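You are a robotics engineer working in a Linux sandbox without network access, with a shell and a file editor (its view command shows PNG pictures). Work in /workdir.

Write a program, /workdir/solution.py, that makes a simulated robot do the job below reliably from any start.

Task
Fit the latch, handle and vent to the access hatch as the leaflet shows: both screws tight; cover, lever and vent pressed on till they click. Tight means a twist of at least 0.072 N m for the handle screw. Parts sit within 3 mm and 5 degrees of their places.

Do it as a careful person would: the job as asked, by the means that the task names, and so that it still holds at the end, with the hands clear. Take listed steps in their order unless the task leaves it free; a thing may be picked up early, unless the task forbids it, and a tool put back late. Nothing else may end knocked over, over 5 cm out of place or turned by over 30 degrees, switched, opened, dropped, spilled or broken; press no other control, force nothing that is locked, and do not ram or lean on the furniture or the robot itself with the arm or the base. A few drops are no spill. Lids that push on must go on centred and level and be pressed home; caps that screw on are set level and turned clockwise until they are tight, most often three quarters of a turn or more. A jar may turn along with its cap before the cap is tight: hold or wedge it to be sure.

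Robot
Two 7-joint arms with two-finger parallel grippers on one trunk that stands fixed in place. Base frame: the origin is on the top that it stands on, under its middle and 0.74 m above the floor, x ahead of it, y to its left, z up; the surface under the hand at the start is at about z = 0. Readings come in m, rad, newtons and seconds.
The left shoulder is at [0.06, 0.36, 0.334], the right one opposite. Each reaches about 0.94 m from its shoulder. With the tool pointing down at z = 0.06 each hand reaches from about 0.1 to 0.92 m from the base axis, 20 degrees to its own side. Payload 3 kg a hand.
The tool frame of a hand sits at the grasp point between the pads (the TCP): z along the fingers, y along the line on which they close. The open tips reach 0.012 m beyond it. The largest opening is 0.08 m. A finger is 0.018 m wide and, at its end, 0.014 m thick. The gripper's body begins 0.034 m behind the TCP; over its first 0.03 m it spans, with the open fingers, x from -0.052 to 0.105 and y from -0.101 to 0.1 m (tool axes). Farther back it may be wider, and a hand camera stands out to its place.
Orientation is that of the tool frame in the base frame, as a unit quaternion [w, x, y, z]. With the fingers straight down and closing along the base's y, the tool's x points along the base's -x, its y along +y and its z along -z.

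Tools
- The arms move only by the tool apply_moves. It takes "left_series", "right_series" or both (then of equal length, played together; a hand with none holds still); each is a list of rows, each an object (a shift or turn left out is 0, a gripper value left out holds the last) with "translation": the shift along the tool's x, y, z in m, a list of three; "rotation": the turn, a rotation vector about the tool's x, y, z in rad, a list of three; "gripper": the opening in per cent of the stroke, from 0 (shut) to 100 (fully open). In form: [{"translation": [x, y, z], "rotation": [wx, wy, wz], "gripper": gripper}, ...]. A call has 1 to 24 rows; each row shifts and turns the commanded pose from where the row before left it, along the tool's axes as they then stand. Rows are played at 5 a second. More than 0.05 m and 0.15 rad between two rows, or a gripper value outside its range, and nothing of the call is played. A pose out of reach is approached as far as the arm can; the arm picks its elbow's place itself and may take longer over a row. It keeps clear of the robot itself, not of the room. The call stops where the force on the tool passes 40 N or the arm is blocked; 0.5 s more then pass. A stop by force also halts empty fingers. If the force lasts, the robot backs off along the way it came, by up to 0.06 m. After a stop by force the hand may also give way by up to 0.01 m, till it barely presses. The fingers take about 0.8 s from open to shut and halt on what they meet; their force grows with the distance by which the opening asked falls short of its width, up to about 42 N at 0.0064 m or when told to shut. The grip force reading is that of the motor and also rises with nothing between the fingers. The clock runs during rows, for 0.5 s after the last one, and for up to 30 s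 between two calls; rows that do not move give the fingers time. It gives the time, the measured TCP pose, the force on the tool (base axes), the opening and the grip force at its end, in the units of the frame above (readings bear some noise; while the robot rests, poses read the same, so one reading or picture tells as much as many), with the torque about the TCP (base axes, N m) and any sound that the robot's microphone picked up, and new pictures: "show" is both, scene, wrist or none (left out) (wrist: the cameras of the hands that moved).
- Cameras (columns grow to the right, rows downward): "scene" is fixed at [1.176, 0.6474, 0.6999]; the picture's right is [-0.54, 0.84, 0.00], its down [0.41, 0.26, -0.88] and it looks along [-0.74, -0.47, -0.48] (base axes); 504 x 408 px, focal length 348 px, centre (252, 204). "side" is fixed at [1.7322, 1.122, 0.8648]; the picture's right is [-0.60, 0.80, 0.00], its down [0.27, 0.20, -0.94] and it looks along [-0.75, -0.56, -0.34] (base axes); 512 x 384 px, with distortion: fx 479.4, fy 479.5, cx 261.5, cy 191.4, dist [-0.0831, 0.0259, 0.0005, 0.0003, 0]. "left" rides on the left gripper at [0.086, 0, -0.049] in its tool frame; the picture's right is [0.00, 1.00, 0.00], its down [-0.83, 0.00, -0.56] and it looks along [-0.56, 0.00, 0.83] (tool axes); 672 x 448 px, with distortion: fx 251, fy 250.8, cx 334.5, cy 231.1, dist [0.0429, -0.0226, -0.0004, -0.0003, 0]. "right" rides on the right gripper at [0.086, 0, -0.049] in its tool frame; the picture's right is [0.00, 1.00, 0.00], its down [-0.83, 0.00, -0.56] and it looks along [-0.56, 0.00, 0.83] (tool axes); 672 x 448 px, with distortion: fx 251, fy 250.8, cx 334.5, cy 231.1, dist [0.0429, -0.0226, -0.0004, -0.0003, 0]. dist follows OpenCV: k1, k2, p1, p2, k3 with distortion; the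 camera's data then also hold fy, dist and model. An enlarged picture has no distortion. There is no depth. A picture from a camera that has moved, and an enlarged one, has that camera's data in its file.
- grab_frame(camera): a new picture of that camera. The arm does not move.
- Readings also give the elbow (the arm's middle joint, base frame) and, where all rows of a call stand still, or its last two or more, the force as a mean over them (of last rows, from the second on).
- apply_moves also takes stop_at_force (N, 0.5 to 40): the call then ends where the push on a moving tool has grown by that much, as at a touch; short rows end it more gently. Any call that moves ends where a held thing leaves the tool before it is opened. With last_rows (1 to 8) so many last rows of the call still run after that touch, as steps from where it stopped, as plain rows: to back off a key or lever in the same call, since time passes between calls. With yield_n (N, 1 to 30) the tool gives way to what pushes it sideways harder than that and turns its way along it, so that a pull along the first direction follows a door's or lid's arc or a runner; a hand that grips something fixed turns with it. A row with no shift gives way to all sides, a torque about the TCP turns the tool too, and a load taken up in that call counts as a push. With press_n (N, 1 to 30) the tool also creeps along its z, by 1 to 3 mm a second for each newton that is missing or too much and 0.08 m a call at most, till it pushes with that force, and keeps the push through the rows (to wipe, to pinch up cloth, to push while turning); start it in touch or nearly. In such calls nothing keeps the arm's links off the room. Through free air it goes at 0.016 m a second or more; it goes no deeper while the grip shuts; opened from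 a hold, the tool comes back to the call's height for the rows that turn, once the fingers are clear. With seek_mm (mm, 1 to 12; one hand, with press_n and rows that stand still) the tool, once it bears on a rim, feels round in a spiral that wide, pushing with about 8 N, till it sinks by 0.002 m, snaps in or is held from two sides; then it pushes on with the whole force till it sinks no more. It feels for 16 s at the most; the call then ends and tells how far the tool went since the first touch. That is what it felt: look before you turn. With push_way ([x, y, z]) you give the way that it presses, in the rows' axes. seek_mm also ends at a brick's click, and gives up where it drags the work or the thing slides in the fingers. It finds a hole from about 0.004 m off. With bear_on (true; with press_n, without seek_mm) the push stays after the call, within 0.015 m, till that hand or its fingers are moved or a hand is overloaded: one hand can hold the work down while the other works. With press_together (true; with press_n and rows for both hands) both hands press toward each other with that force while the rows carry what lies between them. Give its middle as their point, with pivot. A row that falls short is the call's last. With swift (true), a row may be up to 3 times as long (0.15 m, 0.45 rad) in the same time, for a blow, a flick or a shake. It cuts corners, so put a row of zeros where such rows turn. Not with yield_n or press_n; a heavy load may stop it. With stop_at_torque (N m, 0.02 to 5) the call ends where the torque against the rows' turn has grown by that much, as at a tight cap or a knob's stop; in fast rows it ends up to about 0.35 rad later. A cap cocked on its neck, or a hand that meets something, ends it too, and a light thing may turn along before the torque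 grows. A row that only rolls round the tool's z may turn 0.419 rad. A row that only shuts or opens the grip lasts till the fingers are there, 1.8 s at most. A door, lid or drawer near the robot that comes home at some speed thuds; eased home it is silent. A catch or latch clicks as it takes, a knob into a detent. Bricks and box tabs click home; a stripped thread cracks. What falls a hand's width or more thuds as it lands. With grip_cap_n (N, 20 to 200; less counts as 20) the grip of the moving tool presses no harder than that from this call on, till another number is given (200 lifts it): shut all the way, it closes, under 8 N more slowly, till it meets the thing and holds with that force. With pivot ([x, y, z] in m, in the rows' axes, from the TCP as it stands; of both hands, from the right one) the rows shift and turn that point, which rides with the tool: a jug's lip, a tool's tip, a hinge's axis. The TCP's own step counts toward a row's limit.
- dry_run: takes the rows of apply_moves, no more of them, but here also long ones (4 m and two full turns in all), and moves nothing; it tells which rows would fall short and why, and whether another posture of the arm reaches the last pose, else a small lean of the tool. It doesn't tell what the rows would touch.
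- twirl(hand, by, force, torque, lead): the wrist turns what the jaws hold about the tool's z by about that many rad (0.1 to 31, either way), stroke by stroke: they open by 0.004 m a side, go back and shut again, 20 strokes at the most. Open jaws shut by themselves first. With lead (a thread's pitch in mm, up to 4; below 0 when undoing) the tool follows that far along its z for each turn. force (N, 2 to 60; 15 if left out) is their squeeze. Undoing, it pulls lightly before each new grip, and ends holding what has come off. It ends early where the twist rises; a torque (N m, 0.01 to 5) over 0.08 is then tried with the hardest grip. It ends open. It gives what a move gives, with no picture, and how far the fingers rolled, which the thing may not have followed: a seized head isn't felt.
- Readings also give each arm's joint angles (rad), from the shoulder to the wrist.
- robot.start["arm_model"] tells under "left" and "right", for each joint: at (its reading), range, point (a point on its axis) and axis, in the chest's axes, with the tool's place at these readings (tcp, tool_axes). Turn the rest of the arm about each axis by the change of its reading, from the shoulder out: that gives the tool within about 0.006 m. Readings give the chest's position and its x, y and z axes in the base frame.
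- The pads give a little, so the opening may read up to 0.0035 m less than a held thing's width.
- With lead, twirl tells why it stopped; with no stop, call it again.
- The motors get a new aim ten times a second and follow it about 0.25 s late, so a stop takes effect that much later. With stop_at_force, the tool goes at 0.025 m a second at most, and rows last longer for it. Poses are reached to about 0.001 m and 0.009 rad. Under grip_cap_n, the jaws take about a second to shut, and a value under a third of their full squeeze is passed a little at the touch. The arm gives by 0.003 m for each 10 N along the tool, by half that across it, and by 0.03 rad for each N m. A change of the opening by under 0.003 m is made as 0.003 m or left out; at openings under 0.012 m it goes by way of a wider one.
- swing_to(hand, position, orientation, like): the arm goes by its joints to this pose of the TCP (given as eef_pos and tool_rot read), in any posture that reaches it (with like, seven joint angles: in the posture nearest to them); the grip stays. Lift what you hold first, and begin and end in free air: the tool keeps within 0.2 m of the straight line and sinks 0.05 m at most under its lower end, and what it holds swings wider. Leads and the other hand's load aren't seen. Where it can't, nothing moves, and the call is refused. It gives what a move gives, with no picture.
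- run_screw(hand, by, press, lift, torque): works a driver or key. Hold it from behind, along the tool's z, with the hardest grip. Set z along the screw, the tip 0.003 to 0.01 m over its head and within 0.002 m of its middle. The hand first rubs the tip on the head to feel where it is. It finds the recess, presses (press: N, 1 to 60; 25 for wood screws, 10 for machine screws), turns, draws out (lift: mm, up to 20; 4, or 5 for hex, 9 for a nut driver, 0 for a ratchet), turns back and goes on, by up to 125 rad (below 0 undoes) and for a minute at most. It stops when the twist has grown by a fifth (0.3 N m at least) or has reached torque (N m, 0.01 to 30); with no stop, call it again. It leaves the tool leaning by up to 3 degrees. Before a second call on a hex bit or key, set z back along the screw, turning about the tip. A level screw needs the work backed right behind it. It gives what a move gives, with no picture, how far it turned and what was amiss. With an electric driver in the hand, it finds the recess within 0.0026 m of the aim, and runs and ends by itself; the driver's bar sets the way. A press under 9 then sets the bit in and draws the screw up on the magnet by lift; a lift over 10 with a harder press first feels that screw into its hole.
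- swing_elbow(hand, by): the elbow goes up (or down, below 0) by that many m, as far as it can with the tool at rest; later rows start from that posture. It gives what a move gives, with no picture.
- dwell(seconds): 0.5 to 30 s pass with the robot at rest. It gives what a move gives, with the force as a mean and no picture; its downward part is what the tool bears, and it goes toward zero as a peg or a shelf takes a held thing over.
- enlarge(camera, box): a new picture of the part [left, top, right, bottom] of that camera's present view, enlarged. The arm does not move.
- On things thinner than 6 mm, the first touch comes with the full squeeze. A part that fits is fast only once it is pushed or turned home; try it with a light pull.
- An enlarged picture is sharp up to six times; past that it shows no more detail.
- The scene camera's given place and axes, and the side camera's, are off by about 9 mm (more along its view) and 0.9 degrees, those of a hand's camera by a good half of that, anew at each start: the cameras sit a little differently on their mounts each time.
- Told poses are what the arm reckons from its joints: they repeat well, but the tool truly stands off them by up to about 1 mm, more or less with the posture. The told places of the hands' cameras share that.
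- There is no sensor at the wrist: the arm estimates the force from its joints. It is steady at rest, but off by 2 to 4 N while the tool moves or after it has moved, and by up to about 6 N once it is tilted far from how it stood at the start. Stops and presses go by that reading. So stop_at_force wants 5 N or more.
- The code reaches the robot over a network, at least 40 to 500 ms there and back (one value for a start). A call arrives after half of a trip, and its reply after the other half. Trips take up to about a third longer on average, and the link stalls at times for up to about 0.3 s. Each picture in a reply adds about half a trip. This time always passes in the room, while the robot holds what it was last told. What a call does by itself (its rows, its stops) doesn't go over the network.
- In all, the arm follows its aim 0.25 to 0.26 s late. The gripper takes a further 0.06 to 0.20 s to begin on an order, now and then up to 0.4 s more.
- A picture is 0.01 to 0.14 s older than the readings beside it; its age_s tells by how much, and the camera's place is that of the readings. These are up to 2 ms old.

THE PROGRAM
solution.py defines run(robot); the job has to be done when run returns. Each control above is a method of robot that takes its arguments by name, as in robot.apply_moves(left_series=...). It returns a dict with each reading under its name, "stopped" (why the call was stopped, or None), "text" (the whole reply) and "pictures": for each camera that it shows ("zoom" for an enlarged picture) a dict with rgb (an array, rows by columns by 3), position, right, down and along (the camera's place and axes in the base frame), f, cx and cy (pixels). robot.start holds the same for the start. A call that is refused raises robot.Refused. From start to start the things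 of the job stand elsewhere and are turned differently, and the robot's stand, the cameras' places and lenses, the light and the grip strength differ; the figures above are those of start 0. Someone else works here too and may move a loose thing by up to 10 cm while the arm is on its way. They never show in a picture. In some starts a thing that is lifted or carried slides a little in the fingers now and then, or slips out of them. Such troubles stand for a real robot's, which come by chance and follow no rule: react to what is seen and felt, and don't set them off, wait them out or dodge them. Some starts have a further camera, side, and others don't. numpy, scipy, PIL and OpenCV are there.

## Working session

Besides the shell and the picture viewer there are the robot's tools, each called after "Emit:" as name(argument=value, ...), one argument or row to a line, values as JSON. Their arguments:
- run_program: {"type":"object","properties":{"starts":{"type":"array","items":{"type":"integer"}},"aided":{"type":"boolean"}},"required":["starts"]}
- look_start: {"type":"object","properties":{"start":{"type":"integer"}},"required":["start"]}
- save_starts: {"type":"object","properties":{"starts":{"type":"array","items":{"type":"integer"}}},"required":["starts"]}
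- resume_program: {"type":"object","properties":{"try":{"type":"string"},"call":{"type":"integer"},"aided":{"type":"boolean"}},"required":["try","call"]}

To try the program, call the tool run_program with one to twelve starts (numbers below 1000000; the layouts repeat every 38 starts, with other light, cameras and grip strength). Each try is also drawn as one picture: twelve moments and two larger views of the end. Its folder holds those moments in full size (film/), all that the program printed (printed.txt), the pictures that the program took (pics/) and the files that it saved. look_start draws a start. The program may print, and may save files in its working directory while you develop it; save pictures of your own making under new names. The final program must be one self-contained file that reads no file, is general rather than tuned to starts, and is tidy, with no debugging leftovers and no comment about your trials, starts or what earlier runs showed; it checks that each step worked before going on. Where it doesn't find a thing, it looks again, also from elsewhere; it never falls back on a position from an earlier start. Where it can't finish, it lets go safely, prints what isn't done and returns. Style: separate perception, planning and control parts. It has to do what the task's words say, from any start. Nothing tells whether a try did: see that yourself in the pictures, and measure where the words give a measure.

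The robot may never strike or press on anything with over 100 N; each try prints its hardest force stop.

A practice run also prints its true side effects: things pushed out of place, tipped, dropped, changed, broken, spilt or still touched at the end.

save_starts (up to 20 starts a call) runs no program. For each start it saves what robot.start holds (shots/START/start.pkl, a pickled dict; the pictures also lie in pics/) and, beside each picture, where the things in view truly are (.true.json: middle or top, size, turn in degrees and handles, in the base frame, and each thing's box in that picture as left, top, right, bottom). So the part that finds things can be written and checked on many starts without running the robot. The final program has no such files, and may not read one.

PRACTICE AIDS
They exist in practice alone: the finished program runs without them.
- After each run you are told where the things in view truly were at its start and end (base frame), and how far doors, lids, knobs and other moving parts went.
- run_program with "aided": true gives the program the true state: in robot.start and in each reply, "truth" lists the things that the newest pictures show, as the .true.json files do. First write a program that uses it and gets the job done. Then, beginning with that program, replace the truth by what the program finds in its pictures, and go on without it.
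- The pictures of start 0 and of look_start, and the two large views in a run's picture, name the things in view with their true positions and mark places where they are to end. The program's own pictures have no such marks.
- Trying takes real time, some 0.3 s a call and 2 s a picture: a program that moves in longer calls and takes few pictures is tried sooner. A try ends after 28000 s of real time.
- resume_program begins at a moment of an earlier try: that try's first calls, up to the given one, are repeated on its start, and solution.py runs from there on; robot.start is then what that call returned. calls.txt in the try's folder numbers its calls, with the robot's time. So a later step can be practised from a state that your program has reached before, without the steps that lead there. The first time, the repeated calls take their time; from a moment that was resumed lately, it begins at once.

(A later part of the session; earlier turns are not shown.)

View /workdir/pics/m.png

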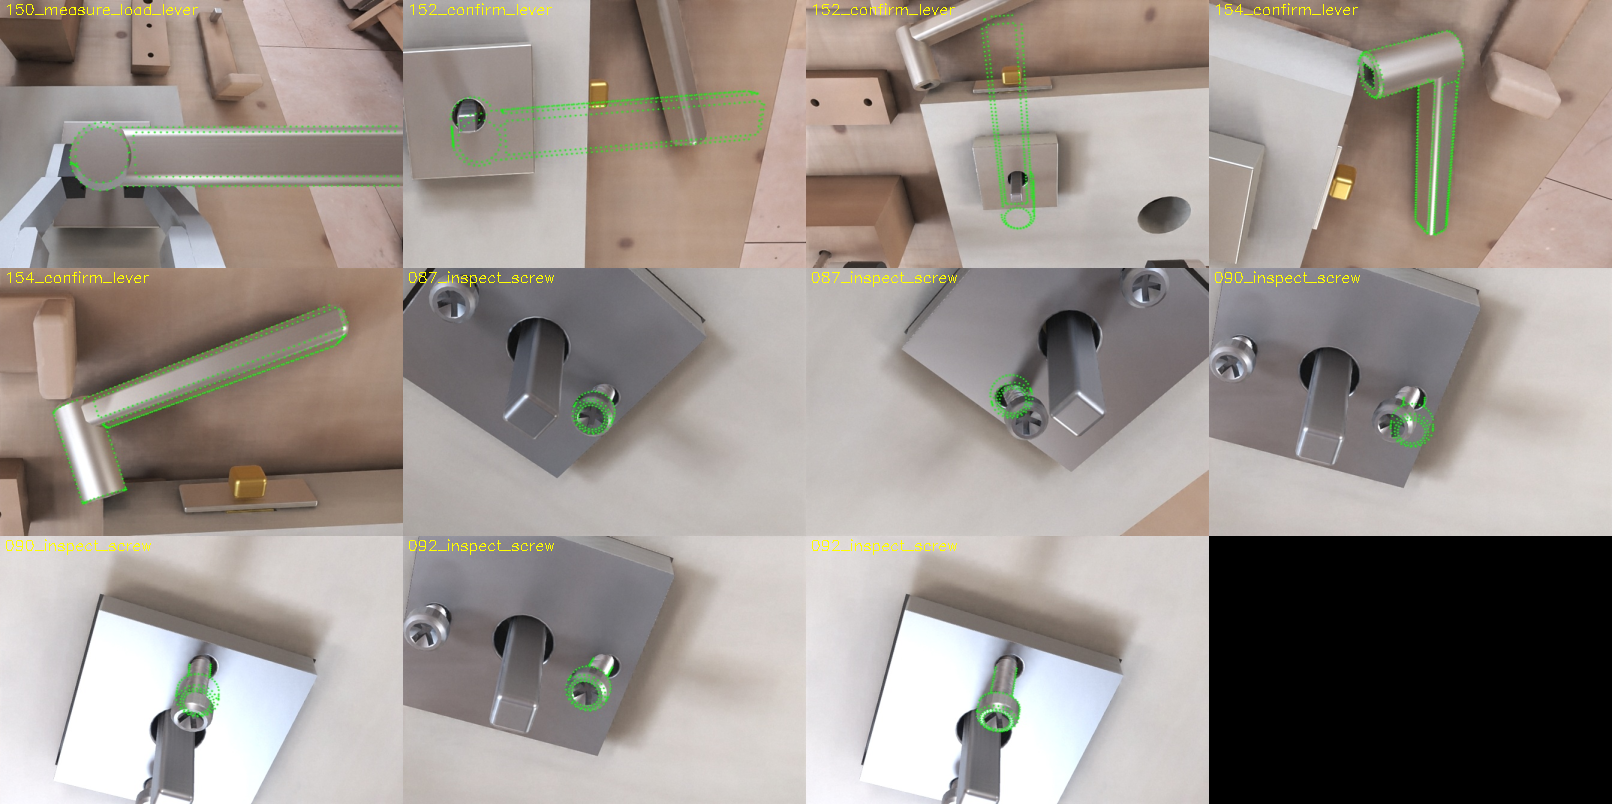

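```bash
cd /workdir; wc -l src/*.py; cat src/j_job.py
```

```text
   127 src/a_geometry.py
    99 src/b_models.py
   187 src/b_parts.py
   246 src/c_perception.py
   354 src/c_search.py
   109 src/d_kinematics.py
   290 src/e_planning.py
   219 src/f_choices.py
   309 src/f_moves.py
   153 src/g_control.py
   262 src/h_sight.py
   182 src/i_handling.py
   333 src/j_job.py
  2870 total


# ======================================================================================
# The job
# ======================================================================================

# How many millimetres short of home a part may be, and how many degrees askew: once it has entered
# its seat and only has to be pushed on, and when it is fitted. A screw is fitted when it stands in its hole.
ENTERED = {LATCH: (35, 7), SPINDLE: (5, 7), CASSETTE: (11, 25), PLATE: (1.5, 4), SCREW: (9, 12),
           COVER: (5, 7), LEVER: (12, 7), VENT: (8, 10)}
FITTED = {**ENTERED, LATCH: (1.5, 5), CASSETTE: (2.5, 8), COVER: (1.5, 3), LEVER: (2, 4), VENT: (1.5, 3)}
SCREWED_DOWN = {SCREW: (2.5, 12)}


class Job:
    ATTEMPTS = 7
    SNAP_FORCES = (20, 32)
    SCREW_TORQUE = 0.12
    # How many millimetres aside a part is aimed, try by try.
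    AIMS = np.array([(0, 0), (0, 0), (0.9, 0), (-0.9, 0), (0, 0.9), (0, -0.9), (1.3, 1.3), (-1.3, -1.3), (1.3, -1.3), (-1.3, 1.3)])
    # For the parts that the fingertips press: the height to press at, and the opening to do it with.
    PRESSED = {CASSETTE: (11.5 * MM, 17 * MM), COVER: (14.8 * MM, 30 * MM), VENT: (20.7 * MM, 20 * MM)}

    def __init__(self, robot):
        self.robot, self.world = robot, World()
        self.hands = [Hand(robot, side, self.world) for side in ("left", "right")]
        self.hand = self.sight = self.handling = None

    def steps(self):
        fitting = [(f"fit the {part.name}", functools.partial(self.fit, part)) for part in self.world.parts]
        cover = [part.kind for part in self.world.parts].index(COVER)
        return [("find the hatch and the parts", self.get_ready), *fitting[:cover],
                ("tighten the screws", self.tighten_screws), *fitting[cover:]]

    def get_ready(self):
        world = self.world
        world.bench = look_for_bench(self.hands)
        world.driver.pose = world.bench @ DRIVER_IN_HOLDER
        poses = [world.bench @ frame((x, y, 0.25), downward(0)) for x in (0, 0.25, 0.5) for y in (0, 0.1, 0.2)]
        idle, self.hand = sorted(self.hands[::-1], key=lambda hand: sum(len(hand.arm.postures(pose)) > 0 for pose in poses))
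        idle.go(plan_rest(idle))
        self.sight = Sight(self.hand)
        self.handling = Handling(self.hand, self.sight)
        self.sight.survey()

    # Fitting a part

    def fit(self, part):
        kind, pose = part.kind, self.look_at_seat(part)
        is_there = self.sits(part, pose, ENTERED)
        if kind in (COVER, LEVER, VENT) and (kind is LEVER or part.presses > 1) and not self.has_snapped():
            is_there = False
        if not is_there and not any(self.deliver(part) for _ in range(5)):
            raise Trouble(f"the {part.name} can't be held the right way")
        if kind is LATCH:
            self.push_latch(part)
        elif kind in (COVER, VENT) or kind is CASSETTE and is_there and not self.sits(part, pose, FITTED):
            self.press(part)
        self.check(part)

    def has_snapped(self):
        return "snap" in self.world.sounds or "click" in self.world.sounds

    def sits(self, part, pose, limits):
        """Whether a part at that pose is in its seat, within the limits."""
        if pose is None:
            return False
        aside, out, angle = misfit(self.world, part, pose)
        return aside < 2.2 * MM and out < limits[part.kind][0] * MM and angle < limits[part.kind][1] * DEG

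    def look_at_seat(self, part):
        """The pose of a part that may be at its seat, if it is seen there."""
        if part.taken_from is None or self.handling.held is part or not may_be_at_seat(self.world, part):
            return None
        part.pose = self.sight.inspect(part)
        part.last_place = place_of(self.world.hatch.pose @ part.seat.home) if part.pose is None else None
        return part.pose

    def deliver(self, part):
        """Brings a part to its seat and lets go. Tells False if that takes a new plan or another grip."""
        hand, reach = self.hand, self.handling.fetch(part)
        self.world.sounds, part.presses = "", 0
        try:
            self.insert(part, reach)
        except Slid:
            hand.get_clear()
            return False
        can_stay = part.kind is not LEVER or holds_neck(inverse(hand.load[1])) and self.sits(part, hand.pose @ hand.load[1], ENTERED)
        if can_stay and part.kind is LEVER:
            self.snap_on(self.world.hatch.pose @ part.seat.home @ inverse(hand.load[1]))
        self.handling.let_go(reach.opening, [inverse(reach.tool) @ pose for pose in reach.out])
        return can_stay

    def align(self, part):
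        """Measures the part in the fingers, and the seat from the same place."""
        world = self.world
        seat = apply(release_pose(world, part), part.kind.corners).mean(0)
        size = (-0.035, 0.035) if part.kind is SCREW else (-0.055, 0.055)
        self.sight.measure_load(part)
        picture = self.hand.zoom(level_points(frame(seat * (1, 1, 0)), size, size, HATCH_TOP))
        self.sight.refit_hatch([picture], seat, anchor_of(world, part))

    def insert(self, part, reach):
        """Brings the held part into its seat. After a miss it looks again and aims a little aside."""
        hand, world, planned = self.hand, self.world, self.hand.load[1]
        goal = inverse(world.hatch.pose) @ reach.tool @ planned
        way = world.hatch.pose[:3, :3] @ part.seat.way
        across = axes_from(way, EY if abs(way[2]) else EZ)[:, :2] * MM

        def tool_at(offset):
            if has_shifted(part.kind, planned, hand.load[1], 4 * MM):
                raise Slid(f"the {part.name} has slid in the fingers")
            return moved(world.hatch.pose @ goal @ inverse(hand.load[1]), offset)

        hand.go(*reach.over[::-1], reach.tool, *reach.out, without=[part])
        self.align(part)
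        hand.glide(tool_at(-way))
        for aside in self.AIMS @ across.T:
            self.align(part)
            start, end, held = tool_at(aside - way), tool_at(aside), hand.load[1]
            hand.glide(start)
            is_in = hand.feel_along(end, step=3 * MM) < 1.5 * MM or self.sits(part, hand.pose @ held, ENTERED)
            if is_in and part.kind is SCREW:
                # A screw that misses its hole swings in the fingers without any force to speak of.
                hand.glide(start, step=4 * MM)
                self.sight.measure_load(part)
                is_in = not has_shifted(SCREW, held, hand.load[1], 3 * MM) and hand.feel_along(end, step=3 * MM) < 1.5 * MM
            if is_in:
                return
            hand.glide(start, step=8 * MM)
        raise Trouble(f"the {part.name} does not go into its seat")

    def push_latch(self, latch):
        """Pushes the latch home by its faceplate, with a finger on either side of the bolt."""
        hand, world = self.hand, self.world
        home = world.hatch.pose @ latch.seat.home
        out = max((inverse(home) @ latch.pose)[1, 3], 0) + 8 * MM
        hand.set_opening(24 * MM)
        ends = [home @ frame((0, 69 * MM, 13.5 * MM), downward(yaw)) for yaw in (90 * DEG, -90 * DEG)]
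        paths = [[moved(end, home[:3, 1] * out + EZ * 0.05), moved(end, home[:3, 1] * out), end] for end in ends]
        above, before, end = hand.go_to_any(cheapest(hand.space(without=[latch]), hand.joints, [(0, p) for p in paths], 2))
        if hand.feel_along(before) < 2 * MM:
            hand.feel_along(end, step=3 * MM)
            latch.pose = home
        hand.glide(before, above)

    def snap_on(self, tool):
        """Pushes down past a pose of the tool, harder each time, till a part is heard to snap on."""
        for force in self.SNAP_FORCES:
            self.hand.glide(moved(tool, -EZ * 20 * MM), step=1.2 * MM, stop_at_force=force)
            if self.has_snapped():
                break
        self.hand.glide(self.hand.pose)

    def press(self, part):
        """Presses a part down with the fingertips, one of them on its highest side."""
        hand, world = self.hand, self.world
        height, opening = self.PRESSED[part.kind]
        top = world.hatch.pose @ part.seat.home @ shift(z=height + Grasps.TIP)
        hand.set_opening(opening)
        tools = [frame(place_of(top), downward(yaw_of(top) + yaw)) for yaw in np.arange(12) * 30 * DEG]
        room = hand.space(without=[part]).hand_gaps([moved(tool, EZ * 3 * MM) for tool in tools])
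        options = [(10 * abs(tool[:3, 0] @ part.pose[:3, 2]), [moved(tool, EZ * 0.05), tool])
                   for tool, gap in zip(tools, room) if gap > 0.5 * MM]
        above, tool = hand.go_to_any(cheapest(hand.space(without=[part]), hand.joints, options, 3))
        part.presses += 1
        if part.kind is CASSETTE:
            hand.feel_along(tool, step=2 * MM)
        elif hand.feel_along(moved(tool, EZ * 2 * MM)) < 12 * MM:
            self.snap_on(tool)
        hand.glide(above)
        part.pose = seated_like(world, part, part.pose)

    def check(self, part):
        """Looks whether the part is at home in its seat."""
        pose = self.sight.inspect(part)
        if pose is None:
            raise Trouble(f"the {part.name} is not at its seat")
        part.pose = pose
        if not self.sits(part, pose, FITTED):
            aside, out, angle = misfit(self.world, part, pose)
            raise Trouble(f"the {part.name} is {aside / MM:.1f} mm beside its seat, {out / MM:.1f} mm out of it "
                          f"and {angle / DEG:.0f} degrees askew")
        if part.kind in (COVER, LEVER, VENT) and not self.has_snapped():
            raise Trouble(f"the {part.name} was not heard to snap on")
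        part.pose, part.fitted = pose if part.kind is SCREW else seated_like(self.world, part, pose), True

    # The screws

    def tighten_screws(self):
        """Drives each screw home, puts the driver back, and looks whether the heads are down."""
        screws = [part for part in self.world.parts if part.kind is SCREW]
        for screw in screws:
            if not screw.fitted and not self.sits(screw, self.look_at_seat(screw), ENTERED):
                self.return_driver()
                self.fit(screw)
            screw.fitted = True
        for screw in screws:
            if not screw.is_tight:
                self.drive(screw)
        self.return_driver()
        for screw in screws:
            pose = self.look_at_seat(screw)
            screw.fitted, screw.is_tight = self.sits(screw, pose, ENTERED), screw.is_tight and self.sits(screw, pose, SCREWED_DOWN)
        if not all(screw.is_tight for screw in screws):
            raise Trouble("a screw is not tight")

    def take_driver(self):
        hand, driver = self.hand, self.world.driver
        upright = self.world.bench @ DRIVER_IN_HOLDER
        points = apply(upright, DRIVER.corners)
        pictures = self.sight.views(points[points[:, 2] > 0.08], 0.22, 45 * DEG, 2, without=[driver])
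        fit = self.sight.match(driver, pictures, [upright @ turn(EZ, yaw * DEG) for yaw in range(-80, 81, 20)],
                               spread(2, 2, 0.5, 2, 2, 8), 4 * MM, 2)
        if fit.score < 0.55:
            raise Trouble("the driver is not in its holder")
        driver.pose = fit.pose
        from_behind = grasps_of(DRIVER).poses[:, 2, 2] < -0.999
        transfer = best_transfer(Access(hand, DRIVER, driver.pose, 20 * MM, [driver], -0.08 * EZ, wanted=from_behind))
        if not transfer:
            raise Trouble("the hand can't get at the driver")
        self.handling.take(driver, transfer[1])

    def drive(self, screw):
        """Sets the bit over a screw and runs it in, till the twist rises with the head down."""
        hand, world, driver = self.hand, self.world, self.world.driver
        if self.handling.held is not driver:
            self.take_driver()

        def tool_at(yaw, height):
            return flat(*apply(screw.pose, SCREW_TOP) + EZ * height, yaw) @ inverse(hand.load[1])

        head, solids = apply(screw.pose, SCREW.corners), world.solids([screw])
        options = []
        for yaw in np.arange(12) * 30 * DEG:
            poses = [tool_at(yaw, 0.04), tool_at(yaw, -0.015)]
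            if hand.space().hand_gaps(poses).min() > 15 * MM:
                options.append((3 * hidden(head, place_of(poses[1] @ hand.TOLD_MOUNT), solids).mean(), poses))
        above = hand.go_to_any(cheapest(hand.space(), hand.joints, options, 3))[0]
        yaw = yaw_of(above @ hand.load[1])
        for height in (25 * MM, 14 * MM):
            self.sight.measure_load(driver)
            hand.glide(tool_at(yaw, height))
            if not self.sight.glance(screw, spread(1.5, 1.5, 0.3, 1, 1, 0), 0.55):
                hand.glide(above)
                screw.fitted = False
                raise Trouble(f"the {screw.name} is not where it was")
        hand.glide(tool_at(yaw, 5 * MM))
        reply = hand.read(self.robot.run_screw(hand=hand.side, by=120, press=10, lift=4, torque=self.SCREW_TORQUE))
        hand.aim, head_down = hand.pose, apply(world.hatch.pose @ screw.seat.home, SCREW_TOP)
        is_down = place_of(hand.pose @ hand.load[1])[2] < head_down[2] - 1.5 * MM
        hand.glide(moved(hand.pose, EZ * 0.045))
        # The hatch may have turned along in the end.
        self.sight.locate_hatch()
        screw.is_tight = "twist has grown" in (reply["stopped"] or "") and is_down
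        screw.fitted = screw.is_tight
        if not screw.is_tight:
            raise Trouble(f"the {screw.name} did not get tight")
        screw.pose = seated_like(world, screw, screw.pose)

    def return_driver(self):
        hand, world, driver = self.hand, self.world, self.world.driver
        if self.handling.held is not driver:
            return
        self.sight.measure_load(driver)
        for yaw in (0, 12, -12, 22, -22, 45, -45, 90, -90, 135, -135, 180):
            upright = DRIVER_IN_HOLDER @ turn(EZ, yaw * DEG)
            transfer = plan_leaving(hand, driver, world.bench @ upright, -0.072 * EZ)
            if transfer:
                break
        else:
            raise Trouble("the driver can't be got to its holder")
        reach = transfer[1]
        hand.go(*reach.over[::-1], reach.tool, *reach.out, without=[driver])
        for x, y in 2 * MM * self.AIMS:
            self.sight.measure_load(driver)
            tool = world.bench @ shift(x, y) @ upright @ inverse(hand.load[1])
            hand.glide(moved(tool, EZ * 0.072))
            if hand.feel_along(tool) < 4 * MM:
                return self.handling.let_go(reach.opening, [inverse(reach.tool) @ pose for pose in reach.out])
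            hand.glide(moved(tool, EZ * 0.075))
        raise Trouble("the driver does not go into its holder")

    # Going on after trouble

    def recover(self, attempt):
        """Gets the hand clear and brings what is known up to date, more thoroughly every other time."""
        hand, handling = self.hand, self.handling
        if handling is None:
            return
        handling.note_drop()
        hand.get_clear()
        if self.world.is_surveyed:
            self.sight.locate_hatch()
            if attempt % 2 and handling.held is None:
                self.sight.review()
            elif attempt % 2 and handling.held is not self.world.driver:
                handling.empty_hand()

    def insist(self, name, step):
        self.world.sounds = ""
        for attempt in range(self.ATTEMPTS):
            try:
                if attempt:
                    self.recover(attempt - 1)
                step()
                return True
            except Exception as trouble:
                print(f"Trouble while trying to {name}: {trouble}.")
        return False

    def withdraw(self):
        """Leaves the hand empty and clear of everything."""
        hand, handling = self.hand, self.handling
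        if handling is not None:
            handling.note_drop()
            hand.get_clear()
            if handling.held is self.world.driver:
                self.return_driver()
            elif handling.held is not None:
                handling.empty_hand()
            hand.get_clear()

    def run(self):
        steps = self.steps()
        while steps and self.insist(*steps[0]):
            steps.pop(0)
        self.insist("get the hand clear", self.withdraw)
        print("Not done: " + ", ".join(name for name, _ in steps) + "." if steps else "Done.")


def run(robot):
    Job(robot).run()
```

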